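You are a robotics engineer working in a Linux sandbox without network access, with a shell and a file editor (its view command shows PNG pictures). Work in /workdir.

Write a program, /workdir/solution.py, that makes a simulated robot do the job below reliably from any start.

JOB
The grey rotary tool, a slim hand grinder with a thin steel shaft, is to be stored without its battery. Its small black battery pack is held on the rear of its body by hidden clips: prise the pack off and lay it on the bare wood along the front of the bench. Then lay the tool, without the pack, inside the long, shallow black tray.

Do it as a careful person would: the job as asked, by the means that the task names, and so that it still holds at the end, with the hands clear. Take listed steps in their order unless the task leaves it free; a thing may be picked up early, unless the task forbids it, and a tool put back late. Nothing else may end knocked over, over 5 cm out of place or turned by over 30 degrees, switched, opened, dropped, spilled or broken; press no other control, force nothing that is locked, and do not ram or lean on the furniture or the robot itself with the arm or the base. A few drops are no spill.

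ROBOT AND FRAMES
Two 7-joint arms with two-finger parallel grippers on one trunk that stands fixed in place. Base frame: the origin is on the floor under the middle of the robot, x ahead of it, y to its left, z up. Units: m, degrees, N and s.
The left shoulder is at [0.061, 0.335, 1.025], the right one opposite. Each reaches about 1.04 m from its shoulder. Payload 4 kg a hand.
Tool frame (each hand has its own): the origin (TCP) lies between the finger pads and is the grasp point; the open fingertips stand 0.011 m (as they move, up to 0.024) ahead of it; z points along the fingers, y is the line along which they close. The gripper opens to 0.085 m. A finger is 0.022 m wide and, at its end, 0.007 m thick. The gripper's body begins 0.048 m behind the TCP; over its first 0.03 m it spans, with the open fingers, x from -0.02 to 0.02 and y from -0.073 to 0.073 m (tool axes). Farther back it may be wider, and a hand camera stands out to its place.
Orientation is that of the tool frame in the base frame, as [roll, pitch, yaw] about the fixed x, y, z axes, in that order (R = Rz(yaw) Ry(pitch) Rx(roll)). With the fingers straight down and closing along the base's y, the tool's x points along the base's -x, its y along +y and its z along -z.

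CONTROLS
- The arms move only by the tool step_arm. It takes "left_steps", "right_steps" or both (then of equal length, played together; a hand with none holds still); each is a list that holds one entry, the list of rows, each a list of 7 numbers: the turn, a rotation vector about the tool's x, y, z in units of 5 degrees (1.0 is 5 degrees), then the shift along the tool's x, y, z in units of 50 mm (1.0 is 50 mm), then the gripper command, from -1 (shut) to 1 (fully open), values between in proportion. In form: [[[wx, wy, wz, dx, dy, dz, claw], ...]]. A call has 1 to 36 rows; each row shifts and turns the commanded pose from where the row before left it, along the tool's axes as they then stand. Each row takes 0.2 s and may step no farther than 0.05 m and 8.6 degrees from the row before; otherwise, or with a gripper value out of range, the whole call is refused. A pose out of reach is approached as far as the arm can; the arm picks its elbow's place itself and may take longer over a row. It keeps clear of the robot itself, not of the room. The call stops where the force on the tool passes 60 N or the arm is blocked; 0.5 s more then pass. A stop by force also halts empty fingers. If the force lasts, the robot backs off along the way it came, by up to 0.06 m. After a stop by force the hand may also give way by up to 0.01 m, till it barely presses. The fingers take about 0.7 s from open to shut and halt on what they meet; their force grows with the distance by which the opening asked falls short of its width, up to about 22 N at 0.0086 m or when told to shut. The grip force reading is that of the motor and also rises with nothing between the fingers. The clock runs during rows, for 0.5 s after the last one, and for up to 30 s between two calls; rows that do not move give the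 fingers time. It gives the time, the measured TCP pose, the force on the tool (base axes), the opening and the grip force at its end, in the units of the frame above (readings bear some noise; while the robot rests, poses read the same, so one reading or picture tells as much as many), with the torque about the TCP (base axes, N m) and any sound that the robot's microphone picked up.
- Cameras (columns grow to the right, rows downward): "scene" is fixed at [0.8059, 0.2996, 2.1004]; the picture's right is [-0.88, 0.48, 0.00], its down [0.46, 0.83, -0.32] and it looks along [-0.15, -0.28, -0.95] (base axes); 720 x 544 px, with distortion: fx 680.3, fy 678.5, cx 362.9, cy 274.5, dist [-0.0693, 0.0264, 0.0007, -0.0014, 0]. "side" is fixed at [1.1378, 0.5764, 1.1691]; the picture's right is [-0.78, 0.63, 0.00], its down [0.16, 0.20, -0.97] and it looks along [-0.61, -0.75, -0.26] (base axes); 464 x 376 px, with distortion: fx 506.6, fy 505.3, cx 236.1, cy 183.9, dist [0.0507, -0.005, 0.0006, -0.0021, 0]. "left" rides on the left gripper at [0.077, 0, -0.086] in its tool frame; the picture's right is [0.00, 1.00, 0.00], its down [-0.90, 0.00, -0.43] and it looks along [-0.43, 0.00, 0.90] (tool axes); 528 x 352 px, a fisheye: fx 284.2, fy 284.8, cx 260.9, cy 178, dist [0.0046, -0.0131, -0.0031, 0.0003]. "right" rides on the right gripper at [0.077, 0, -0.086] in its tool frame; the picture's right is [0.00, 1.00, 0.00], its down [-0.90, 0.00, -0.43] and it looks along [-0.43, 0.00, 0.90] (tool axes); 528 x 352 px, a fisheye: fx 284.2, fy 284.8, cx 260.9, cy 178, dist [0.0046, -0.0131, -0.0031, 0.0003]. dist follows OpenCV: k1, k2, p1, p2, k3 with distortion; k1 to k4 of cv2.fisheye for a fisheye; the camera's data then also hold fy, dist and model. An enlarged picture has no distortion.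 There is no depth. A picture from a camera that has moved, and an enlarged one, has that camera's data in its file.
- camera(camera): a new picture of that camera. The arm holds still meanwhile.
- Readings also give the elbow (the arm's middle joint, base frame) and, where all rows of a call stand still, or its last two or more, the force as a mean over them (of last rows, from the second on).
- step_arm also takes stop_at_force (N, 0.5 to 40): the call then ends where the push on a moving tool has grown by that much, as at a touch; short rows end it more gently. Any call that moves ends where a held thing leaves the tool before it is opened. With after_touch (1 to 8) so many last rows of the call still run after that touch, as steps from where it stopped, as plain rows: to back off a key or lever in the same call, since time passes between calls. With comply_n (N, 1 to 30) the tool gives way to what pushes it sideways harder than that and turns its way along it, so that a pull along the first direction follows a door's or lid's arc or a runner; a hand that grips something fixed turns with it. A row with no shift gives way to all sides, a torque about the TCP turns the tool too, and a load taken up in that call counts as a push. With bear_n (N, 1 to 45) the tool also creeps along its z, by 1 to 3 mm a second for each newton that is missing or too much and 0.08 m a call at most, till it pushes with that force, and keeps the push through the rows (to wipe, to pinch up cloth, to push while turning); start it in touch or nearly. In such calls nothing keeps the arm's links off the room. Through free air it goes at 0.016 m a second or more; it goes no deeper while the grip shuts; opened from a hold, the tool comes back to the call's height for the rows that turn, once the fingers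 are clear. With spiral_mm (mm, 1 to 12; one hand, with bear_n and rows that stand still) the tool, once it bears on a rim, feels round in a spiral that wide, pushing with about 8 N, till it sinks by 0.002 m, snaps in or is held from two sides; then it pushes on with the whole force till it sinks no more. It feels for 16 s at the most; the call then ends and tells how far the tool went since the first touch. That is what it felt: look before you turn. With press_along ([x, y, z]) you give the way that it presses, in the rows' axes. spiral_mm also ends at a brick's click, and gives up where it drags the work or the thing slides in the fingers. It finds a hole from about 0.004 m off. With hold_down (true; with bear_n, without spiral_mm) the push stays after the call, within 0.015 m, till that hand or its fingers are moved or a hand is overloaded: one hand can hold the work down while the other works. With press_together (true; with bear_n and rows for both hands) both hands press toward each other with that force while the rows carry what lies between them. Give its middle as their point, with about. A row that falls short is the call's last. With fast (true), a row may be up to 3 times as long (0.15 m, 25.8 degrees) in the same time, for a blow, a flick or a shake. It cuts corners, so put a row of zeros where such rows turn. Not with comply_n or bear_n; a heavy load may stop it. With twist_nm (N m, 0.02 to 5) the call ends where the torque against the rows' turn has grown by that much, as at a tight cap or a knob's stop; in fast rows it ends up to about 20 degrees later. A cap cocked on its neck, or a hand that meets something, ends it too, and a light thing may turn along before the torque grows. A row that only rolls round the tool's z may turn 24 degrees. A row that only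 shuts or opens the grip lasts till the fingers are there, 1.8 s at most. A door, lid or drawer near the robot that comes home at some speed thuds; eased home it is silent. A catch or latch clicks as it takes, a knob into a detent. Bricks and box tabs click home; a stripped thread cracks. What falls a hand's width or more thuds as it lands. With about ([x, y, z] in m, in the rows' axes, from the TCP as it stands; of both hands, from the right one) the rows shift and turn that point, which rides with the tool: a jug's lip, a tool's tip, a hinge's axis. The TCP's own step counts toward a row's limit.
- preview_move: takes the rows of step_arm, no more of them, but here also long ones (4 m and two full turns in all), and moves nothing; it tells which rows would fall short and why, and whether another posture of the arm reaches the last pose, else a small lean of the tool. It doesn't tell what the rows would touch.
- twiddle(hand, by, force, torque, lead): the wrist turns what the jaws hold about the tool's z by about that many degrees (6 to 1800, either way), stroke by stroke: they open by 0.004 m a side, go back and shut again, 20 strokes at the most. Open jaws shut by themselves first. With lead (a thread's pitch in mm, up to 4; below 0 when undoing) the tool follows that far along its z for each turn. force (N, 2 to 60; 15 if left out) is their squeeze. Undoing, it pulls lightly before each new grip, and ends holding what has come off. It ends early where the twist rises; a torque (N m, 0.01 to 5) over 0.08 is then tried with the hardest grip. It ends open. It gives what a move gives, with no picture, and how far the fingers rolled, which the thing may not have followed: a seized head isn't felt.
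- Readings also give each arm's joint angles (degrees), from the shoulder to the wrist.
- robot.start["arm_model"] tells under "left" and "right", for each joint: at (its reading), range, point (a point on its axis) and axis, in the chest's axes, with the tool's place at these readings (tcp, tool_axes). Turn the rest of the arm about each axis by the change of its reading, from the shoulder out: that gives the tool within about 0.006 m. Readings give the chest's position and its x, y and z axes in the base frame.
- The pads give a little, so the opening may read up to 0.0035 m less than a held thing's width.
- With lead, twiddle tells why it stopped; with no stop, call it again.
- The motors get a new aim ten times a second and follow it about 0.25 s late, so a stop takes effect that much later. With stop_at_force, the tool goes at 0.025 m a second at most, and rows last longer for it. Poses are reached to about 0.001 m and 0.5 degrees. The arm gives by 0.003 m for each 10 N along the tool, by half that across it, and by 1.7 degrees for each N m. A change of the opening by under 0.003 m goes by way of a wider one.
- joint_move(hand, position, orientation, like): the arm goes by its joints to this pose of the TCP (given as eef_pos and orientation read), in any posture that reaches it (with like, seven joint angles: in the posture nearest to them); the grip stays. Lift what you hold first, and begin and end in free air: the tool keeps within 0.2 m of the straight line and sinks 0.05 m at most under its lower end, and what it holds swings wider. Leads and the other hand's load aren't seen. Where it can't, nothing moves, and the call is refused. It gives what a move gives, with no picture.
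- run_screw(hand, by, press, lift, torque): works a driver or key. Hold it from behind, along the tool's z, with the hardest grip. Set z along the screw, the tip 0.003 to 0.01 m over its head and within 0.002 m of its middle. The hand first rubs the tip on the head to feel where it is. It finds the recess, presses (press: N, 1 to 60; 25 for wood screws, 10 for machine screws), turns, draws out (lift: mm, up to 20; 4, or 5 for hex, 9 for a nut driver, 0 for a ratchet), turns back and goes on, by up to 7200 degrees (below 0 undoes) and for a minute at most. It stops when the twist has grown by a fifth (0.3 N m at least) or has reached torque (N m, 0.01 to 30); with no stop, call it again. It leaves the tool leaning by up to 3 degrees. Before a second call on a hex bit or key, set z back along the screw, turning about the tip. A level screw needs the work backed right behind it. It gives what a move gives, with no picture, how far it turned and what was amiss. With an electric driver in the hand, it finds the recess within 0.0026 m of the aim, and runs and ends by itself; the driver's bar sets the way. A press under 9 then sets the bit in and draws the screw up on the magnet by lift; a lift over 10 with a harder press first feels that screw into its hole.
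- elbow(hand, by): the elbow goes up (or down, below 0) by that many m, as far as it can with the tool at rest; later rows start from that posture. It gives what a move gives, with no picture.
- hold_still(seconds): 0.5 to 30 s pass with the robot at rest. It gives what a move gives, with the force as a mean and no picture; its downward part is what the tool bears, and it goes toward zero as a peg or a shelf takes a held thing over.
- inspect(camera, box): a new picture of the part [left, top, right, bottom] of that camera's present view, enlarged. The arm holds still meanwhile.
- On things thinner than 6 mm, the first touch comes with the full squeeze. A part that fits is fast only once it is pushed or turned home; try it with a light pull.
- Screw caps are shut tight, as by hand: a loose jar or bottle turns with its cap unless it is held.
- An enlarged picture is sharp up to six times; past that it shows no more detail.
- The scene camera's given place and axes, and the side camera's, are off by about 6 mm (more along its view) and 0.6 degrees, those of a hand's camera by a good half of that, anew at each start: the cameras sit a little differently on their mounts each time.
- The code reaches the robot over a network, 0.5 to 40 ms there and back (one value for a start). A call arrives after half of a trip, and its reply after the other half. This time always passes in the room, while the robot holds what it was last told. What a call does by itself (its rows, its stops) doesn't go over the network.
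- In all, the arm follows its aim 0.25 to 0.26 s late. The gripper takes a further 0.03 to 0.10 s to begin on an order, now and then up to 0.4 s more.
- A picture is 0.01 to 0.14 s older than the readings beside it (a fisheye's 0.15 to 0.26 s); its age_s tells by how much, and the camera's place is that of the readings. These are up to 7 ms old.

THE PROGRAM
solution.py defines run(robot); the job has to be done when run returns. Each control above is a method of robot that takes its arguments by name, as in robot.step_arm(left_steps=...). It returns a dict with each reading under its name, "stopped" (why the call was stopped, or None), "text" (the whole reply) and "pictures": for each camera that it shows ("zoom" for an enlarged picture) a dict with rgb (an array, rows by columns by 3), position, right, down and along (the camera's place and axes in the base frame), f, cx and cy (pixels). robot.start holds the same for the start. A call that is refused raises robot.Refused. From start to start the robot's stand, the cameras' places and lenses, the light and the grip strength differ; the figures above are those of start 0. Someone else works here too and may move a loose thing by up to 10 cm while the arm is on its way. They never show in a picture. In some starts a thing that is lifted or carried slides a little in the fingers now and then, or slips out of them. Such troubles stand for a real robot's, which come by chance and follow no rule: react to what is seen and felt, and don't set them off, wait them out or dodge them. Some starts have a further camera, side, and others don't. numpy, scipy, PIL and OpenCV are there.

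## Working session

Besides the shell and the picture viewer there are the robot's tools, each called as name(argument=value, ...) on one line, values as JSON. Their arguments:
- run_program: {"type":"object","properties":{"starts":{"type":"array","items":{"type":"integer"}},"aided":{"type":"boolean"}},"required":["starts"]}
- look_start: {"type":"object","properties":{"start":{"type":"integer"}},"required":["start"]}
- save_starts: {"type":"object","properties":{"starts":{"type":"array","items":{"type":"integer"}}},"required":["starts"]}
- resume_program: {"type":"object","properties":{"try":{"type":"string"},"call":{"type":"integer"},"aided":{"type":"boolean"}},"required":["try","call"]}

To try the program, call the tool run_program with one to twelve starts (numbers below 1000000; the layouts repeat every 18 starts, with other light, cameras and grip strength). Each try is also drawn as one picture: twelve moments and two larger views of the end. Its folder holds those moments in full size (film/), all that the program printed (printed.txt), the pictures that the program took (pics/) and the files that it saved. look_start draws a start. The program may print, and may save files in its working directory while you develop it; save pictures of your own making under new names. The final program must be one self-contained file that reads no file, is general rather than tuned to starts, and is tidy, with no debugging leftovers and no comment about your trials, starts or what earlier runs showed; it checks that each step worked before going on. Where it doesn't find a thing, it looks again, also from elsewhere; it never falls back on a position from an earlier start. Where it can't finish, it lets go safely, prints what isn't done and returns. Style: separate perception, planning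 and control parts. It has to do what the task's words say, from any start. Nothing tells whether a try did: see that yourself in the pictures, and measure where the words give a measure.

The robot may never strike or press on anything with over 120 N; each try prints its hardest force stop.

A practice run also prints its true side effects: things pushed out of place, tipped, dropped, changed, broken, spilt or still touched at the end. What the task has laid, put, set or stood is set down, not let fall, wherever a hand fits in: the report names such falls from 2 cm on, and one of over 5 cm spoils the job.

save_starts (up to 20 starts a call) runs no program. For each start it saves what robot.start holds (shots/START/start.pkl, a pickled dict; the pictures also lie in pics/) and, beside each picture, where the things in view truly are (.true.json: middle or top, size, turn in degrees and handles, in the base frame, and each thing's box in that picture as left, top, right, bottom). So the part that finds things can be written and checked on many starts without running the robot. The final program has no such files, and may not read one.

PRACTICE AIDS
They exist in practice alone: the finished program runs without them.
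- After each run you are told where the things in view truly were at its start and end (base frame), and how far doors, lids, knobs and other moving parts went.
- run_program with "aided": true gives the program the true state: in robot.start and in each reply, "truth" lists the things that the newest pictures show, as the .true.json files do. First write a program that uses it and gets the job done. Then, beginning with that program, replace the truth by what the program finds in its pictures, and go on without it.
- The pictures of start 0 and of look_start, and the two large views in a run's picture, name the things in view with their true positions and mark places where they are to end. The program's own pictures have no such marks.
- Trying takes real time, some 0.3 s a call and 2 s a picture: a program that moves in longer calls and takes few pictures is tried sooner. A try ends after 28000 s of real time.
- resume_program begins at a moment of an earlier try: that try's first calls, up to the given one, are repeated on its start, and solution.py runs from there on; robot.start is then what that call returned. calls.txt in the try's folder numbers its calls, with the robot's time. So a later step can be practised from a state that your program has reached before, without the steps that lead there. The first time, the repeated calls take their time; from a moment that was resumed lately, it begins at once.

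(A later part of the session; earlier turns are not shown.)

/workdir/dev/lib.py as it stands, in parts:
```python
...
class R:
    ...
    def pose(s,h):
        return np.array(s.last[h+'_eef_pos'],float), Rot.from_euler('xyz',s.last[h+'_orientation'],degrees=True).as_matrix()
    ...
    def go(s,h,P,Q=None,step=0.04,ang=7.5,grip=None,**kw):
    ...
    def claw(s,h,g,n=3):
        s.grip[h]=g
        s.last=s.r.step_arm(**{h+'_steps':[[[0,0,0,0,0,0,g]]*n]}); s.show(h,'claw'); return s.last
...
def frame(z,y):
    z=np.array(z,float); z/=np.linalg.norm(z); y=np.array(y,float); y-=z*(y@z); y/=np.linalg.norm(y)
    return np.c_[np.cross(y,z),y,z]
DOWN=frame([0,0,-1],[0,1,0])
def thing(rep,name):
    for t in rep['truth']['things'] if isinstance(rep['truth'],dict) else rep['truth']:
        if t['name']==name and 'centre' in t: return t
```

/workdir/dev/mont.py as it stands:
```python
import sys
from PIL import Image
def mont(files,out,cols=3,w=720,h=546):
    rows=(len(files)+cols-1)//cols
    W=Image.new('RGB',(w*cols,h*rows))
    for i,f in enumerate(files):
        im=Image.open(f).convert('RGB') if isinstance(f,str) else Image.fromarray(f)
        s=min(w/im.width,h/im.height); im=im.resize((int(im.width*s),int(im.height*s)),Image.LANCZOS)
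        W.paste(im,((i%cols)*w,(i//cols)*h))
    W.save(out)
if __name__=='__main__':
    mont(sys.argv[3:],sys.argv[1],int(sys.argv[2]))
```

```bash
cd /workdir/runs/003_start0; cat calls.txt; grep -E "^(go|claw)|reach" printed.txt; ls pics/*.png; python3 ../../dev/mont.py /tmp/a.png 3 $(ls pics/*.png | tail -5) film/11*
```

```text
1 2.2 s step_arm
2 5.5 s step_arm
3 8.0 s step_arm
4 12.1 s step_arm
5 13.8 s step_arm
6 13.8 s camera
7 13.9 s camera
8 15.1 s step_arm
9 16.9 s step_arm
10 16.9 s camera
11 17.0 s inspect
12 18.5 s step_arm
13 18.5 s inspect
go right t 2.2 [0.6806, -0.2012, 0.979] [180.0, -0.2, 180.0] F [0.6, 0.6, 0.5] T [-0.05, -0.02, 0.0] w 0.0854 0.0 stop None {}
go left t 5.5 [0.5501, -0.0006, 0.95] [-179.8, 75.0, -179.6] F [0.7, 0.3, 0.3] T [0.0, -0.03, -0.04] w 0.085 0.1 stop None {}
go left t 8.0 [0.5998, -0.1995, 0.8956] [-179.9, 75.1, 179.9] F [-1.0, 0.9, 1.0] T [-0.01, -0.02, -0.01] w 0.0646 0.0 stop None {}
go left t 12.1 [0.6676, -0.1994, 0.8752] [-179.9, 75.2, 179.8] F [0.1, 0.0, -0.3] T [0.0, 0.0, 0.02] w 0.0646 0.0 stop None {}
claw left t 13.8 [0.6665, -0.2006, 0.8765] [-179.8, 75.0, 180.0] F [-1.3, -1.3, 2.5] T [0.03, 0.06, 0.05] w 0.0339 21.9 stop None {}
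go right t 15.1 [0.6911, -0.1986, 0.9504] [-180.0, 0.1, 179.9] F [0.0, 0.6, -0.8] T [0.0, -0.01, 0.01] w 0.0401 0.1 stop None {}
go right t 16.9 [0.6921, -0.2003, 0.919] [-180.0, 0.1, 179.9] F [-0.4, 0.8, -0.2] T [-0.03, 0.02, -0.03] w 0.0401 0.0 stop None {}
claw right t 18.5 [0.6921, -0.2003, 0.9193] [-180.0, 0.1, 180.0] F [-0.8, 0.8, -0.7] T [-0.03, 0.01, 0.0] w 0.0205 21.9 stop None {}
pics/000_left.png
pics/000_right.png
pics/000_scene.png
pics/000_side.png
pics/008_left.png
pics/009_side.png
pics/012_right.png
pics/013_zoom.png
pics/016_zoom.png
```

View /tmp/a.png

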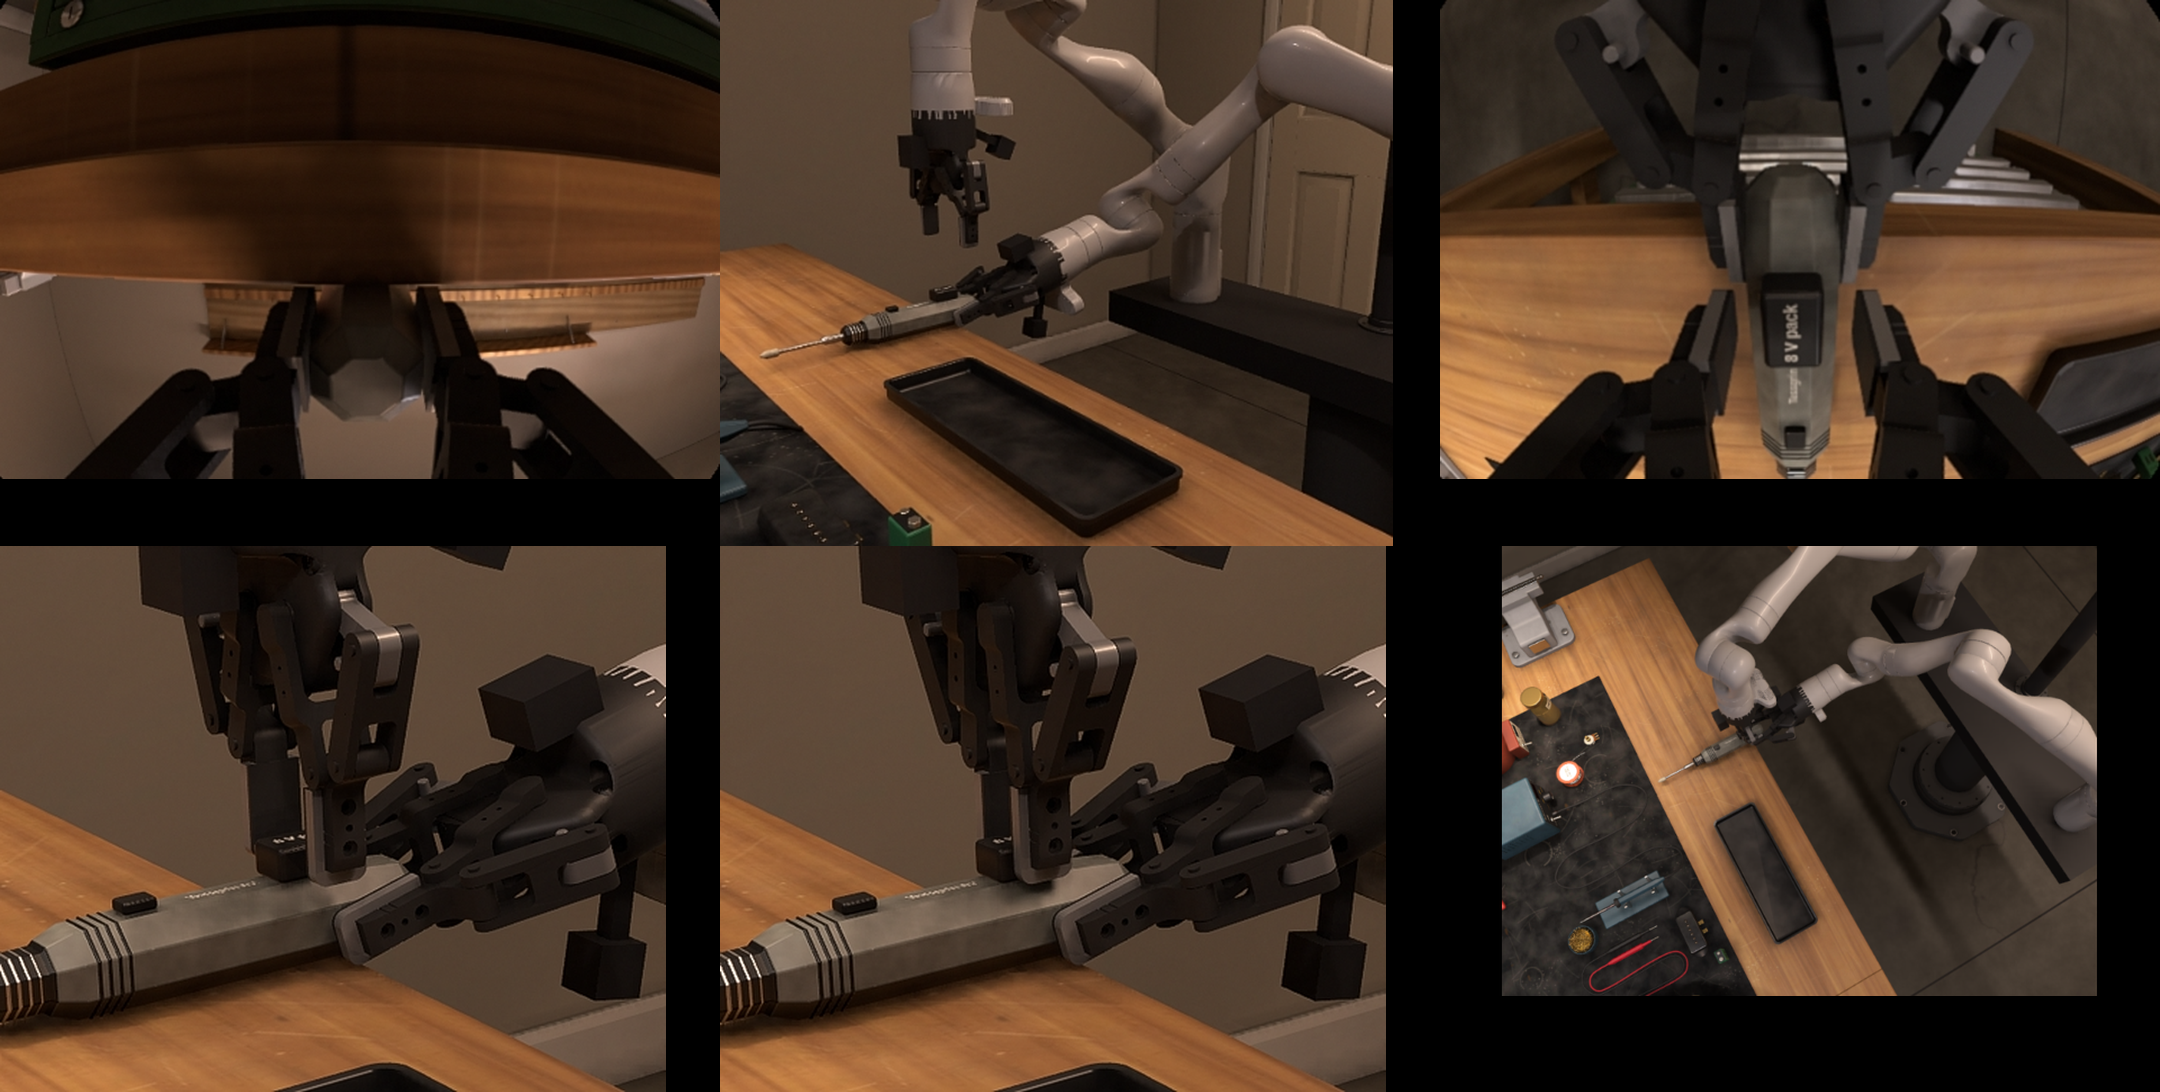

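```bash
cd /workdir; cat >> dev/lib.py <<'EOF'
def extra(x):
    return [l for l in x['text'].split('\n') if not l.startswith(('time','left_','right_','chest','left joints','right joints'))]
def brief(x,tag=''):
    t=thing(x,'rotary tool'); p=thing(x,'rotary tool battery pack')
    print(tag,'R',x['right_eef_pos'],x['right_orientation'],x.get('right_mean force',x['right_wrist_force']),x['right_ft_torque'],x['right_grip_width'],'| L',x['left_eef_pos'],x.get('left_mean force',x['left_wrist_force']),x['left_ft_torque'],x['left_grip_width'],'| tool',t and (t['centre'],t['yaw'],t['tilt']),'pack',p and (p['centre'],p['yaw'],p['tilt']),extra(x))
EOF
cat > dev/e3.py <<'EOF'
def run(robot):
    for i in range(16):
        x=robot.step_arm(right_steps=[[[0,0,0,0,0,-0.03,-1],[0,0,0,0,0,0,-1],[0,0,0,0,0,0,-1],[0,0,0,0,0,0,-1]]])
        brief(x,i)
        if i%4==3: robot.inspect(camera='side',box=[90,140,230,250])
EOF
cat dev/lib.py dev/e3.py > solution.py
```

```text
(no output)
```

resume_program(try="003_start0", call=13, aided=true)

```text
start 0: the program ran to its end; ended at 40 s after 20 calls; force stops 0; side effects: rotary tool is still touched; rotary pack is still touched; picture: runs/004_start0/film.png
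truly, at the start (base frame, m): rotary tool middle [0.736, -0.2, 0.877], turned 180.0 degrees; bench front strip top [0.805, 0.4, 0.86], turned -90.0 degrees; black tool tray top [0.8, 0.1, 0.863], turned -90.0 degrees; rotary tool battery pack middle [0.692, -0.2, 0.901], turned 180.0 degrees; black tool tray middle [0.8, 0.1, 0.869], turned -90.0 degrees; rotary tool switch middle [0.763, -0.2, 0.897], slid to 0.0 (shut 0.0, open 0.012)
truly, at the end (base frame, m): rotary tool middle [0.736, -0.2, 0.877], turned 180.0 degrees; bench front strip top [0.805, 0.4, 0.86], turned -90.0 degrees; black tool tray top [0.8, 0.1, 0.863], turned -90.0 degrees; rotary tool battery pack middle [0.693, -0.199, 0.926], turned 180.0 degrees; rotary tool switch middle [0.763, -0.2, 0.897], slid to 0.0 (shut 0.0, open 0.012); rotary tool spindle middle [0.865, -0.2, 0.877], turned to -0.0 degrees (shut 0.0, open 360.0); black tool tray middle [0.8, 0.1, 0.869], turned -90.0 degrees; top tool chest drawer middle [0.911, -0.12, 0.651], slid to 0.0 (shut 0.0, open 0.375); spare pot's shaft middle [1.02, -0.375, 0.888], turned to 0.0 degrees (shut 0.0, open 300.0); spare volume pot middle [1.014, -0.375, 0.873], turned -90.0 degrees; soldering iron cord middle [1.06, -0.125, 0.868]; second tool chest drawer middle [0.911, -0.12, 0.586], slid to 0.0 (shut 0.0, open 0.375); solder reel middle [1.077, -0.317, 0.877], turned -90.0 degrees; soldering iron middle [1.091, 0.015, 0.904], turned 0.0 degrees; third tool chest drawer middle [0.911, -0.12, 0.521], slid to 0.0 (shut 0.0, open 0.375); soldering iron stand middle [1.08, 0.015, 0.889], turned -90.0 degrees
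truly, parts that move: rotary tool switch slides from 0 (shut) to 12 (open) mm: 0 at the start, 0 to 0 on the way, 0 at the end; rotary tool spindle turns from 0 (shut) to 360 (open) degrees: 0 at the start, 0 to 0 on the way, -0 at the end; top tool chest drawer slides from 0 (shut) to 375 (open) mm: 0 at the start, 0 to 0 on the way, 0 at the end; second tool chest drawer slides from 0 (shut) to 375 (open) mm: 0 at the start, 0 to 0 on the way, 0 at the end; third tool chest drawer slides from 0 (shut) to 375 (open) mm: 0 at the start, 0 to 0 on the way, 0 at the end; spare pot's shaft turns from 0 (shut) to 300 (open) degrees: 0 at the start, 0 to 0 on the way, 0 at the end
9] [-0.1, 0.05, -0.2] [-0.01, 0.0, 0.0] 0.0202 | L [0.6675, -0.1993, 0.8766] [0.74, 0.4, 3.39] [-0.01, 0.06, 0.06] 0.034 | tool ([0.736, -0.199, 0.877], 180.0, 0) pack ([0.694, -0.2, 0.911], 180.0, 0) []
7 R [0.6937, -0.1991, 0.9306] [180.0, 0.0, 179.9] [0.09, -0.37, -0.15] [0.0, -0.04, 0.04] 0.0202 | L [0.6674, -0.1994, 0.8766] [0.9, 0.22, 3.32] [-0.04, -0.01, 0.03] 0.034 | tool ([0.736, -0.199, 0.877], 180.0, 0) pack ([0.695, -0.199, 0.913], 180.0, 0) []
8 R [0.6933, -0.2, 0.9327] [180.0, 0.0, 179.9] [-0.11, -0.13, -0.4] [-0.03, 0.01, 0.0] 0.0202 | L [0.6674, -0.1994, 0.8766] [0.7, 0.05, 3.47] [-0.06, 0.06, 0.02] 0.034 | tool ([0.736, -0.2, 0.877], 180.0, 0) pack ([0.694, -0.2, 0.915], 180.0, 0) []
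9 R [0.6934, -0.1989, 0.9336] [180.0, 0.0, 179.9] [0.1, -0.03, -0.35] [-0.01, -0.01, -0.02] 0.0202 | L [0.6674, -0.1995, 0.8766] [0.82, 0.16, 3.26] [-0.08, 0.05, 0.03] 0.034 | tool ([0.736, -0.2, 0.877], 180.0, 0) pack ([0.694, -0.199, 0.916], 180.0, 0) []
10 R [0.6936, -0.1991, 0.9346] [180.0, 0.0, 179.9] [0.05, -0.18, -0.43] [0.0, -0.01, 0.0] 0.0202 | L [0.6674, -0.1995, 0.8766] [0.58, 0.0, 3.54] [-0.04, -0.13, -0.03] 0.034 | tool ([0.736, -0.2, 0.877], 180.0, 0) pack ([0.694, -0.199, 0.917], 180.0, 0) []
11 R [0.6929, -0.1999, 0.9365] [180.0, 0.0, 179.9] [-0.16, -0.16, -0.43] [0.01, 0.02, 0.0] 0.0202 | L [0.6674, -0.1995, 0.8766] [0.57, 0.08, 3.12] [-0.13, 0.06, 0.0] 0.034 | tool ([0.736, -0.2, 0.877], 180.0, 0) pack ([0.694, -0.2, 0.919], 180.0, 0) []
12 R [0.692, -0.1994, 0.9383] [180.0, 0.0, 179.9] [-0.04, 0.02, -0.46] [0.0, 0.0, 0.03] 0.0202 | L [0.6673, -0.1996, 0.8766] [0.58, -0.1, 3.36] [-0.01, -0.05, 0.03] 0.034 | tool ([0.736, -0.2, 0.877], 180.0, 0) pack ([0.693, -0.199, 0.921], 180.0, 0) []
13 R [0.6921, -0.1994, 0.9402] [180.0, 0.0, 179.9] [0.26, -0.09, -0.12] [-0.06, 0.01, 0.0] 0.0202 | L [0.6673, -0.1996, 0.8766] [0.85, -0.04, 3.05] [-0.06, 0.09, 0.02] 0.034 | tool ([0.736, -0.2, 0.877], 180.0, 0) pack ([0.693, -0.199, 0.923], 180.0, 0) []
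14 R [0.6922, -0.1992, 0.9412] [180.0, 0.0, 179.9] [-0.31, -0.03, -0.47] [-0.03, 0.01, 0.02] 0.0202 | L [0.6673, -0.1997, 0.8766] [0.7, -0.03, 3.14] [-0.08, 0.0, -0.05] 0.034 | tool ([0.736, -0.2, 0.877], 180.0, 0) pack ([0.693, -0.199, 0.924], 180.0, 0) []
15 R [0.6919, -0.1994, 0.9434] [180.0, 0.0, 179.9] [0.02, 0.06, -0.38] [0.0, 0.01, -0.03] 0.0202 | L [0.6673, -0.1997, 0.8766] [0.64, -0.2, 3.4] [-0.02, -0.07, 0.04] 0.034 | tool ([0.736, -0.2, 0.877], 180.0, 0) pack ([0.693, -0.199, 0.926], 180.0, 0) []
```

```bash
cd /workdir/runs/004_start0; head -8 printed.txt
```

```text
0 R [0.6916, -0.1996, 0.9187] [180.0, 0.0, 179.9] [-0.96, -1.0, -2.01] [-0.02, -0.02, -0.01] 0.0202 | L [0.6676, -0.1996, 0.8767] [0.39, 0.13, 2.76] [0.01, 0.0, 0.01] 0.034 | tool ([0.736, -0.2, 0.877], 180.0, 0) pack ([0.692, -0.2, 0.901], 180.0, 0) []
1 R [0.6916, -0.1996, 0.9193] [180.0, -0.1, -180.0] [0.31, -0.02, -6.81] [0.01, 0.0, -0.02] 0.0202 | L [0.6676, -0.1996, 0.8772] [-0.15, 0.66, 3.73] [-0.01, 0.07, 0.0] 0.034 | tool ([0.736, -0.2, 0.878], 180.0, 0) pack ([0.692, -0.2, 0.902], 180.0, 0) []
2 R [0.6932, -0.1987, 0.9267] [179.9, 0.4, 179.9] [-0.54, -0.69, -6.68] [0.0, 0.01, 0.03] 0.0202 | L [0.6676, -0.1992, 0.8766] [0.37, 0.73, 4.26] [-0.04, 0.0, 0.03] 0.034 | tool ([0.736, -0.199, 0.877], 180.0, 0) pack ([0.694, -0.199, 0.909], 180.0, 0) ['heard: pop']
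3 R [0.6932, -0.1992, 0.9248] [180.0, 0.0, 179.9] [-0.09, -0.33, -0.38] [0.02, -0.03, 0.0] 0.0202 | L [0.6675, -0.1993, 0.8766] [0.93, 0.48, 3.37] [-0.01, 0.01, 0.06] 0.034 | tool ([0.736, -0.199, 0.877], 180.0, 0) pack ([0.694, -0.199, 0.907], 180.0, 0) []
4 R [0.6929, -0.1994, 0.9257] [180.0, 0.0, 179.9] [-0.25, 0.18, -0.63] [-0.01, -0.03, 0.03] 0.0202 | L [0.6675, -0.1993, 0.8766] [0.79, 0.25, 3.32] [-0.04, -0.05, -0.04] 0.034 | tool ([0.736, -0.199, 0.877], 180.0, 0) pack ([0.694, -0.199, 0.908], 180.0, 0) []
5 R [0.6927, -0.1995, 0.9277] [180.0, 0.0, 179.9] [-0.34, -0.22, -0.05] [-0.01, 0.01, -0.03] 0.0202 | L [0.6675, -0.1993, 0.8766] [0.74, 0.29, 3.2] [-0.06, 0.07, 0.0] 0.034 | tool ([0.736, -0.199, 0.877], 180.0, 0) pack ([0.694, -0.199, 0.91], 180.0, 0) []
6 R [0.6935, -0.1999, 0.928] [180.0, 0.0, 179.9] [-0.1, 0.05, -0.2] [-0.01, 0.0, 0.0] 0.0202 | L [0.6675, -0.1993, 0.8766] [0.74, 0.4, 3.39] [-0.01, 0.06, 0.06] 0.034 | tool ([0.736, -0.199, 0.877], 180.0, 0) pack ([0.694, -0.2, 0.911], 180.0, 0) []
7 R [0.6937, -0.1991, 0.9306] [180.0, 0.0, 179.9] [0.09, -0.37, -0.15] [0.0, -0.04, 0.04] 0.0202 | L [0.6674, -0.1994, 0.8766] [0.9, 0.22, 3.32] [-0.04, -0.01, 0.03] 0.034 | tool ([0.736, -0.199, 0.877], 180.0, 0) pack ([0.695, -0.199, 0.913], 180.0, 0) []
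```

```bash
cd /workdir; cat > dev/e4.py <<'EOF'
def run(robot):
    r=R(robot); r.grip={'left':-1,'right':-1}
    # tilt about the pack's lower front edge (tool x = -base x)
    for i in range(8):
        x=robot.step_arm(right_steps=[[[0,-0.3,0,0,0,-0.004,-1],[0,0,0,0,0,0,-1],[0,0,0,0,0,0,-1],[0,0,0,0,0,0,-1]]],about=[-0.016,0,0.025])
        brief(x,i)
    robot.inspect(camera='side',box=[90,140,230,250])
    for i in range(4):
        x=robot.step_arm(right_steps=[[[0,0,0,0,0,-0.03,-1],[0,0,0,0,0,0,-1],[0,0,0,0,0,0,-1],[0,0,0,0,0,0,-1]]])
        brief(x,i)
    r.last=x
    p,Q=r.pose('right')
    r.go('right',[0.75,-0.32,0.93],DOWN)
    r.go('right',[0.75,-0.32,0.87],DOWN,stop_at_force=3)
    brief(r.last)
    r.claw('right',-0.1)
    r.go('right',[0.72,-0.32,0.98],DOWN)
    brief(r.last)
    r.claw('left',0.6)
    p,Q=r.pose('left')
    r.go('left',p-0.08*Q[:,2],Q)
    r.go('left',[0.45,0.25,1.05],DOWN)
    def lean(L,head=0,roll=0):
        a=np.radians(L)
        return Rot.from_euler('z',head,degrees=True).as_matrix()@Rot.from_euler('x',roll,degrees=True).as_matrix()@frame([np.sin(a),0,-np.cos(a)],[0,-1,0])
    # flip the hand
    for sgn in (1,-1):
        print(robot.preview_move(right_steps=[[[0,0,sgn*36,0,0,0,1]]]))
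    print(r.last['text'])
    r.last=robot.joint_move(hand='right',position=[0.74,-0.2,1.01],orientation=[float(v) for v in Rot.from_matrix(lean(25)).as_euler('xyz',degrees=True)])
    print(r.last['text'])
    r.claw('right',1)
    robot.camera(camera='right')
    robot.camera(camera='side')
    Q=lean(45); P=np.array([0.735,-0.2,0.890])
    r.go('right',P-0.07*Q[:,2],Q,grip=0.5)
    robot.camera(camera='right')
    r.go('right',P,Q,stop_at_force=5)
    r.claw('right',-1)
    brief(r.last)
    robot.camera(camera='right')
    robot.inspect(camera='side',box=[20,100,260,280])
    r.go('right',P+[0,0,0.03],Q)
    x=robot.hold_still(seconds=3); brief(x)
    robot.camera(camera='right')
    Q2=lean(45,90,15); print(Q2)
    r.go('right',[0.795,0.065,0.92],Q2,step=0.02,ang=5); print(r.last['text']); brief(r.last)
    robot.camera(camera='right')
    robot.camera(camera='side')
    r.go('right',[0.795,0.065,0.88],Q2,stop_at_force=3); print(r.last['text']); brief(r.last)
    robot.camera(camera='right')
    robot.inspect(camera='side',box=[80,180,340,376])
    r.claw('right',0.15); brief(r.last)
    r.go('right',r.pose('right')[0]-0.08*Q2[:,2],Q2); brief(r.last)
    robot.camera(camera='right')
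    robot.camera(camera='scene')
EOF
cat dev/lib.py dev/e4.py > solution.py
```

```text
(no output)
```

resume_program(try="003_start0", call=13, aided=true)

```text
start 0: the program ran to its end; ended at 77 s after 45 calls; force stops 0; side effects: none; picture: runs/005_start0/film.png
truly, at the start (base frame, m): rotary tool middle [0.736, -0.2, 0.877], turned 180.0 degrees; bench front strip top [0.805, 0.4, 0.86], turned -90.0 degrees; black tool tray top [0.8, 0.1, 0.863], turned -90.0 degrees; rotary tool battery pack middle [0.692, -0.2, 0.901], turned 180.0 degrees; black tool tray middle [0.8, 0.1, 0.869], turned -90.0 degrees; rotary tool switch middle [0.763, -0.2, 0.897], slid to 0.0 (shut 0.0, open 0.012)
truly, at the end (base frame, m): rotary tool middle [0.82, -0.244, 0.877], turned -169.0 degrees; bench front strip top [0.805, 0.4, 0.86], turned -90.0 degrees; black tool tray top [0.8, 0.1, 0.863], turned -90.0 degrees; black tool tray middle [0.8, 0.1, 0.869], turned -90.0 degrees; black spare pickup middle [0.99, 0.14, 0.873], turned -90.0 degrees; rotary tool switch middle [0.846, -0.239, 0.897], slid to 0.0 (shut 0.0, open 0.012); green battery middle [0.96, 0.215, 0.887], turned -90.0 degrees; soldering iron middle [1.091, 0.015, 0.904], turned 0.0 degrees; rotary tool spindle middle [0.946, -0.219, 0.877], turned to -0.0 degrees (shut 0.0, open 360.0); soldering iron stand middle [1.08, 0.015, 0.889], turned -90.0 degrees; soldering iron cord middle [1.06, -0.125, 0.868]; top tool chest drawer middle [0.911, -0.12, 0.651], slid to 0.0 (shut 0.0, open 0.375); rotary tool battery pack middle [0.751, -0.321, 0.867], turned 180.0 degrees; black test probe middle [1.115, 0.092, 0.868], turned 180.0 degrees; red test probe middle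 [1.121, 0.114, 0.868], turned 180.0 degrees; second tool chest drawer middle [0.911, -0.12, 0.586], slid to 0.0 (shut 0.0, open 0.375)
truly, parts that move: rotary tool switch slides from 0 (shut) to 12 (open) mm: 0 at the start, 0 to 0 on the way, 0 at the end; rotary tool spindle turns from 0 (shut) to 360 (open) degrees: -0 at the start, -0 to -0 on the way, -0 at the end; top tool chest drawer slides from 0 (shut) to 375 (open) mm: 0 at the start, 0 to 0 on the way, 0 at the end; second tool chest drawer slides from 0 (shut) to 375 (open) mm: 0 at the start, 0 to 0 on the way, 0 at the end; third tool chest drawer slides from 0 (shut) to 375 (open) mm: 0 at the start, 0 to 0 on the way, 0 at the end; heat dial turns from 0 (shut) to 180 (open) degrees: 0 at the start, 0 to 0 on the way, 0 at the end; soldering station switch turns from -20 (shut) to 20 (open) degrees: -20 at the start, -20 to -20 on the way, -20 at the end; spare pot's shaft turns from 0 (shut) to 300 (open) degrees: 0 at the start, 0 to 0 on the way, 0 at the end
proached as far as the arm can: row 16 (row 16: joint 4 at its end (1 is at the shoulder); short by 0.003 m and 1.0 degrees)']
go right t 73.8 [0.7835, 0.0196, 0.9183] [-163.1, -42.0, 63.0] F [0.4, -1.0, -0.3] T [0.02, 0.01, 0.0] w 0.0 17.0 stop None {}
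time: 73.8
left_eef_pos: [0.4518, 0.2454, 1.0513]
left_orientation: [179.8, 0.1, -179.8]
left_wrist_force: [0.0, -1.0, 0.6]
left_ft_torque: [-0.03, 0.04, 0.0]
left_grip_width: 0.0684
left_grasp_force: 0.1
left_joint angles: [-32.2, 25.2, -66.1, 89.1, 23.4, 81.0, 144.2]
left_elbow: [0.2017, 0.4302, 1.4054]
right_eef_pos: [0.7835, 0.0196, 0.9183]
right_orientation: [-163.1, -42.0, 63.0]
right_wrist_force: [0.4, -1.0, -0.3]
right_ft_torque: [0.02, 0.01, 0.0]
right_grip_width: 0.0
right_grasp_force: 17.0
right_joint angles: [10.1, 80.6, -21.7, 2.3, -21.7, 85.9, 57.4]
right_elbow: [0.47, -0.2628, 1.0974]
right hand out of reach, approached as far as the arm can: row 1 (row 1: joint 4 at its end (1 is at the shoulder); short by 0.019 m and 5.0 degrees)
right joints allow a turn about the tool's z of: [230.0, -110.0]
chest position: [-0.0001, -0.0001, 1.0249]
chest axes: [[1.0, 0.0, 0.0], [0.0, 1.0, 0.0], [0.0, 0.0, 1.0]]
 R [0.7835, 0.0196, 0.9183] [-163.1, -42.0, 63.0] [0.4, -1.0, -0.3] [0.02, 0.01, 0.0] 0.0 | L [0.4518, 0.2454, 1.0513] [0.0, -1.0, 0.6] [-0.03, 0.04, 0.0] 0.0684 | tool ([0.82, -0.244, 0.877], -169.0, 0) pack ([0.751, -0.321, 0.867], 180.0, 0) ['right hand out of reach, approached as far as the arm can: row 1 (row 1: joint 4 at its end (1 is at the shoulder); short by 0.019 m and 5.0 degrees)']
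claw right t 75.6 [0.7834, 0.0197, 0.9183] [-163.1, -42.0, 63.1] F [-0.8, -0.6, 0.5] T [0.0, -0.01, 0.0] w 0.0496 0.0 stop None {}
 R [0.7834, 0.0197, 0.9183] [-163.1, -42.0, 63.1] [-0.04, 0.29, -0.08] [0.0, -0.01, 0.0] 0.0496 | L [0.4518, 0.2454, 1.0514] [-0.19, 0.23, 0.17] [0.0, 0.03, 0.01] 0.0684 | tool ([0.82, -0.244, 0.877], -169.0, 0) pack ([0.751, -0.321, 0.867], 180.0, 0) []
go right t 76.6 [0.7819, 0.017, 0.9202] [-163.1, -42.0, 63.6] F [-0.5, -0.1, -0.2] T [-0.01, 0.0, 0.01] w 0.0496 0.0 stop None {}
 R [0.7819, 0.017, 0.9202] [-163.1, -42.0, 63.6] [-0.5, -0.1, -0.2] [-0.01, 0.0, 0.01] 0.0496 | L [0.4518, 0.2454, 1.0513] [0.2, -0.4, -0.7] [0.02, 0.0, -0.04] 0.0684 | tool ([0.82, -0.244, 0.877], -169.0, 0) pack ([0.751, -0.321, 0.867], 180.0, 0) ['right hand out of reach, approached as far as the arm can: row 1 (row 1: joint 4 at its end (1 is at the shoulder); short by 0.023 m and 5.0 degrees)']
```

```bash
cd /workdir/runs/005_start0; grep -vE "^(time|left_|right_|chest|left joints|right joints)" printed.txt | cut -c1-420 | head -48; python3 ../../dev/mont.py /tmp/a.png 3 $(ls pics/*.png | tail -12 | head -9); ls pics/*.png
```

```text
0 R [0.6908, -0.1999, 0.9188] [-180.0, 0.6, 179.9] [-0.4, -1.41, 0.43] [-0.04, 0.29, -0.03] 0.0202 | L [0.6672, -0.1999, 0.8766] [0.06, -0.04, 2.5] [0.01, -0.15, 0.04] 0.034 | tool ([0.736, -0.2, 0.877], 180.0, 0) pack ([0.692, -0.2, 0.901], 180.0, 0) []
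1 R [0.6904, -0.1991, 0.9186] [-179.9, 2.6, 179.9] [0.64, -1.05, 0.29] [-0.01, 0.14, -0.01] 0.0202 | L [0.6673, -0.1993, 0.8765] [-0.33, 0.67, 3.0] [-0.05, -0.01, 0.01] 0.034 | tool ([0.736, -0.2, 0.877], 180.0, 0) pack ([0.692, -0.199, 0.901], 180.0, 0) []
2 R [0.69, -0.1991, 0.9185] [-179.9, 3.9, 179.9] [-1.07, -1.24, 2.19] [-0.01, 0.33, 0.05] 0.0202 | L [0.6673, -0.1993, 0.8765] [-0.33, 0.57, 2.97] [-0.09, -0.07, 0.0] 0.034 | tool ([0.736, -0.199, 0.877], 180.0, 0) pack ([0.692, -0.199, 0.901], 180.0, 0) []
3 R [0.6893, -0.1994, 0.9184] [-180.0, 5.2, 179.9] [-2.13, -0.88, 3.09] [-0.01, 0.24, -0.01] 0.0202 | L [0.6675, -0.1992, 0.8766] [0.49, 0.54, 3.21] [-0.01, 0.12, 0.04] 0.034 | tool ([0.736, -0.199, 0.877], 180.0, 0) pack ([0.692, -0.199, 0.901], 180.0, 0) []
4 R [0.6888, -0.1994, 0.9182] [179.9, 6.9, -179.9] [-0.06, -0.36, 2.47] [0.02, 0.12, -0.01] 0.0202 | L [0.6675, -0.1992, 0.8765] [0.26, 0.74, 3.14] [-0.03, 0.09, 0.06] 0.034 | tool ([0.736, -0.199, 0.877], 180.0, 0) pack ([0.692, -0.199, 0.901], 180.0, 0) []
5 R [0.6887, -0.1994, 0.9181] [179.8, 8.2, -180.0] [-0.89, 0.38, 3.1] [-0.05, 0.26, -0.05] 0.0202 | L [0.6675, -0.1992, 0.8765] [0.77, 0.15, 3.5] [0.02, -0.14, 0.05] 0.034 | tool ([0.736, -0.199, 0.877], 180.0, 0) pack ([0.692, -0.199, 0.901], 180.0, 0) []
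6 R [0.6882, -0.1994, 0.9179] [-180.0, 9.9, 180.0] [-1.23, -0.05, 4.21] [0.05, 0.3, -0.02] 0.0202 | L [0.6675, -0.1992, 0.8765] [0.61, 0.54, 3.21] [0.0, -0.09, 0.04] 0.034 | tool ([0.736, -0.199, 0.877], 180.0, 0) pack ([0.692, -0.199, 0.901], 180.0, 0) []
7 R [0.6877, -0.1993, 0.9176] [179.8, 11.3, 179.9] [0.16, -0.41, 3.02] [-0.04, 0.22, -0.07] 0.0202 | L [0.6675, -0.1993, 0.8765] [0.28, 0.86, 3.06] [0.05, -0.11, 0.05] 0.034 | tool ([0.736, -0.199, 0.877], 180.0, 0) pack ([0.692, -0.199, 0.901], 180.0, 0) []
0 R [0.6873, -0.1997, 0.9176] [179.9, 11.4, 179.9] [0.1, -0.39, -0.03] [-0.01, 0.1, 0.01] 0.0202 | L [0.6671, -0.1997, 0.8765] [0.0, 0.49, 3.27] [-0.09, 0.06, 0.02] 0.034 | tool ([0.736, -0.2, 0.877], 180.0, 0) pack ([0.692, -0.2, 0.901], 180.0, 0) []
1 R [0.6877, -0.1992, 0.9177] [179.9, 11.4, -180.0] [-0.28, -1.48, 0.05] [-0.04, 0.06, 0.0] 0.0202 | L [0.6675, -0.1992, 0.8765] [-0.12, 1.18, 3.4] [-0.01, 0.07, 0.06] 0.034 | tool ([0.736, -0.199, 0.877], 180.0, 0) pack ([0.692, -0.199, 0.901], 180.0, 0) []
2 R [0.6878, -0.1988, 0.9204] [-179.9, 12.0, 180.0] [-0.19, -0.21, -0.31] [0.01, 0.0, -0.05] 0.0202 | L [0.6676, -0.1992, 0.8765] [0.54, 1.13, 3.15] [-0.02, 0.05, 0.02] 0.034 | tool ([0.736, -0.199, 0.877], 180.0, 0) pack ([0.693, -0.199, 0.904], 180.0, 1) ['heard: pop']
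3 R [0.6864, -0.1994, 0.9224] [-179.9, 12.0, 180.0] [-0.02, -0.09, -0.35] [0.0, 0.03, -0.05] 0.0202 | L [0.6676, -0.1993, 0.8765] [0.43, 0.65, 3.17] [-0.01, 0.08, 0.04] 0.034 | tool ([0.736, -0.2, 0.877], 180.0, 0) pack ([0.691, -0.199, 0.906], 180.0, 1) []
go right t 36.0 [0.7503, -0.3185, 0.9297] [179.7, 0.0, -179.7] F [0.3, 0.4, 0.6] T [-0.04, 0.05, -0.06] w 0.0202 21.9 stop None {}
go right t 38.7 [0.7478, -0.3213, 0.8884] [179.9, 0.0, 179.7] F [0.7, -0.7, -0.1] T [-0.01, -0.03, -0.04] w 0.0202 22.0 stop stopped in row 2 (right hand): the force on the tool changed by as much as was asked; the commanded pose now lies on the row's line, as far along as the tool got {}
 R [0.7478, -0.3213, 0.8884] [179.9, 0.0, 179.7] [0.7, -0.7, -0.1] [-0.01, -0.03, -0.04] 0.0202 | L [0.6674, -0.1997, 0.8765] [1.2, -0.2, 2.3] [-0.04, 0.01, 0.03] 0.034 | tool ([0.736, -0.2, 0.877], 180.0, 0) pack ([0.749, -0.321, 0.87], 180.0, 11) ["stopped in row 2 (right hand): the force on the tool changed by as much as was asked; the commanded pose now lies on the row's line, as far along as the tool got"]
claw right t 40.0 [0.7478, -0.3213, 0.8884] [179.9, 0.0, 179.8] F [0.2, -0.2, 0.0] T [0.01, 0.0, 0.0] w 0.0381 0.1 stop None {}
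go right t 41.2 [0.7212, -0.3189, 0.981] [-179.7, 0.1, -179.8] F [-0.3, -0.9, 0.1] T [0.01, 0.0, -0.02] w 0.0381 0.0 stop None {}
 R [0.7212, -0.3189, 0.981] [-179.7, 0.1, -179.8] [-0.3, -0.9, 0.1] [0.01, 0.0, -0.02] 0.0381 | L [0.6673, -0.1997, 0.8765] [0.1, 0.1, -0.1] [-0.01, -0.08, -0.04] 0.034 | tool ([0.736, -0.2, 0.877], 180.0, 0) pack ([0.751, -0.321, 0.867], 180.0, 0) []
claw left t 42.8 [0.6674, -0.1996, 0.8765] [179.8, 75.3, 179.7] F [0.4, -0.6, 0.4] T [-0.01, 0.01, 0.0] w 0.0689 0.0 stop None {}
go left t 43.7 [0.5866, -0.197, 0.8958] [-180.0, 75.3, 179.7] F [0.8, 0.3, -0.9] T [-0.03, -0.03, -0.02] w 0.0684 0.1 stop None {}
go left t 47.0 [0.4516, 0.2454, 1.0513] [180.0, 0.2, -179.8] F [-0.5, -0.3, 0.0] T [0.03, 0.02, -0.01] w 0.0684 0.1 stop None {}
{'stopped': None, 'text': 'every row is in reach', 'every row is in reach': '', 'truth': [{'name': 'rotary tool', 'centre': [0.736, -0.2, 0.877], 'size': [0.178, 0.034, 0.034], 'yaw': 180.0, 'tilt': 0, 'foot_top_z': [0.86, 0.894]}, {'name': 'bench front strip', 'top': [0.805, 0.4, 0.86], 'size': [2.3, 0.24], 'yaw': -90.0}, {'name': 'black tool tray', 'top': [0.8, 0.1, 0.863], 'size': [0.28, 0.084], 'yaw': -90.0}, {'n
{'stopped': None, 'text': 'right hand would fall short: row 1 (row 1: joint 7 at its end (1 is at the shoulder); short by 0.002 m and 165.0 degrees; another posture of the arm reaches the last pose)', 'right hand would fall short': 'row 1 (row 1: joint 7 at its end (1 is at the shoulder); short by 0.002 m and 165.0 degrees; another posture of the arm reaches the last pose)', 'truth': [{'name': 'rotary tool', 'centre'
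claw right t 57.4 [0.7402, -0.2001, 1.0097] [-179.8, -25.0, 0.1] F [0.1, 1.2, 0.6] T [0.02, 0.0, -0.02] w 0.0854 0.2 stop None {}
go right t 59.2 [0.6824, -0.1997, 0.9404] [179.6, -44.9, 0.2] F [0.5, 0.2, 1.0] T [0.0, 0.02, 0.01] w 0.0644 0.0 stop None {}
go right t 62.7 [0.7384, -0.1977, 0.89] [-179.9, -45.0, -0.2] F [0.6, -0.1, 0.5] T [0.01, 0.01, -0.03] w 0.0644 0.1 stop None {}
claw right t 64.4 [0.7384, -0.198, 0.8898] [-179.9, -45.0, -0.2] F [0.9, 0.6, -0.8] T [0.0, 0.01, 0.02] w 0.0 17.4 stop None {}
 R [0.7384, -0.198, 0.8898] [-179.9, -45.0, -0.2] [0.14, -0.01, -0.07] [0.0, 0.01, 0.02] 0.0 | L [0.4518, 0.2454, 1.0514] [-0.24, 0.15, 0.26] [0.0, -0.02, -0.01] 0.0684 | tool ([0.82, -0.244, 0.877], -169.0, 0) pack ([0.751, -0.321, 0.867], 180.0, 0) []
go right t 65.2 [0.7336, -0.2012, 0.92] [-179.8, -45.0, -0.2] F [-0.7, 0.3, -0.2] T [0.0, -0.02, -0.01] w 0.0 17.4 stop None {}
 R [0.7338, -0.2014, 0.9203] [-179.9, -45.0, -0.2] [-0.11, 0.01, -0.03] [-0.01, 0.0, 0.01] 0.0 | L [0.4518, 0.2454, 1.0513] [0.05, -0.14, -0.11] [0.02, 0.02, 0.0] 0.0684 | tool ([0.82, -0.244, 0.877], -169.0, 0) pack ([0.751, -0.321, 0.867], 180.0, 0) []
[[ 1.83012702e-01  9.65925826e-01 -1.83012702e-01]
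 [ 7.07106781e-01 -2.14478618e-16  7.07106781e-01]
 [ 6.83012702e-01 -2.58819045e-01 -6.83012702e-01]]
go right t 72.8 [0.7836, 0.0192, 0.9191] [-163.2, -41.7, 63.0] F [-0.6, 0.4, 0.1] T [-0.04, 0.01, 0.01] w 0.0 17.0 stop None {}
right hand out of reach, approached as far as the arm can: row 16 (row 16: joint 4 at its end (1 is at the shoulder); short by 0.003 m and 1.0 degrees)
 R [0.7836, 0.0192, 0.9191] [-163.2, -41.7, 63.0] [-0.6, 0.4, 0.1] [-0.04, 0.01, 0.01] 0.0 | L [0.4518, 0.2454, 1.0514] [0.9, 0.1, 0.2] [0.0, -0.03, -0.02] 0.0684 | tool ([0.82, -0.244, 0.877], -169.0, 0) pack ([0.751, -0.321, 0.867], 180.0, 0) ['right hand out of reach, approached as far as the arm can: row 16 (row 16: joint 4 at its end (1 is at the shoulder); short by 0.003 m and 1.0 degrees)']
go right t 73.8 [0.7835, 0.0196, 0.9183] [-163.1, -42.0, 63.0] F [0.4, -1.0, -0.3] T [0.02, 0.01, 0.0] w 0.0 17.0 stop None {}
right hand out of reach, approached as far as the arm can: row 1 (row 1: joint 4 at its end (1 is at the shoulder); short by 0.019 m and 5.0 degrees)
 R [0.7835, 0.0196, 0.9183] [-163.1, -42.0, 63.0] [0.4, -1.0, -0.3] [0.02, 0.01, 0.0] 0.0 | L [0.4518, 0.2454, 1.0513] [0.0, -1.0, 0.6] [-0.03, 0.04, 0.0] 0.0684 | tool ([0.82, -0.244, 0.877], -169.0, 0) pack ([0.751, -0.321, 0.867], 180.0, 0) ['right hand out of reach, approached as far as the arm can: row 1 (row 1: joint 4 at its end (1 is at the shoulder); short by 0.019 m and 5.0 degrees)']
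claw right t 75.6 [0.7834, 0.0197, 0.9183] [-163.1, -42.0, 63.1] F [-0.8, -0.6, 0.5] T [0.0, -0.01, 0.0] w 0.0496 0.0 stop None {}
 R [0.7834, 0.0197, 0.9183] [-163.1, -42.0, 63.1] [-0.04, 0.29, -0.08] [0.0, -0.01, 0.0] 0.0496 | L [0.4518, 0.2454, 1.0514] [-0.19, 0.23, 0.17] [0.0, 0.03, 0.01] 0.0684 | tool ([0.82, -0.244, 0.877], -169.0, 0) pack ([0.751, -0.321, 0.867], 180.0, 0) []
go right t 76.6 [0.7819, 0.017, 0.9202] [-163.1, -42.0, 63.6] F [-0.5, -0.1, -0.2] T [-0.01, 0.0, 0.01] w 0.0496 0.0 stop None {}
 R [0.7819, 0.017, 0.9202] [-163.1, -42.0, 63.6] [-0.5, -0.1, -0.2] [-0.01, 0.0, 0.01] 0.0496 | L [0.4518, 0.2454, 1.0513] [0.2, -0.4, -0.7] [0.02, 0.0, -0.04] 0.0684 | tool ([0.82, -0.244, 0.877], -169.0, 0) pack ([0.751, -0.321, 0.867], 180.0, 0) ['right hand out of reach, approached as far as the arm can: row 1 (row 1: joint 4 at its end (1 is at the shoulder); short by 0.023 m and 5.0 degrees)']
pics/018_zoom.png
pics/029_zoom.png
pics/049_right.png
pics/050_side.png
pics/052_right.png
pics/056_right.png
pics/057_zoom.png
pics/061_right.png
pics/063_right.png
pics/064_side.png
pics/067_right.png
pics/068_zoom.png
pics/071_right.png
pics/072_scene.png
```

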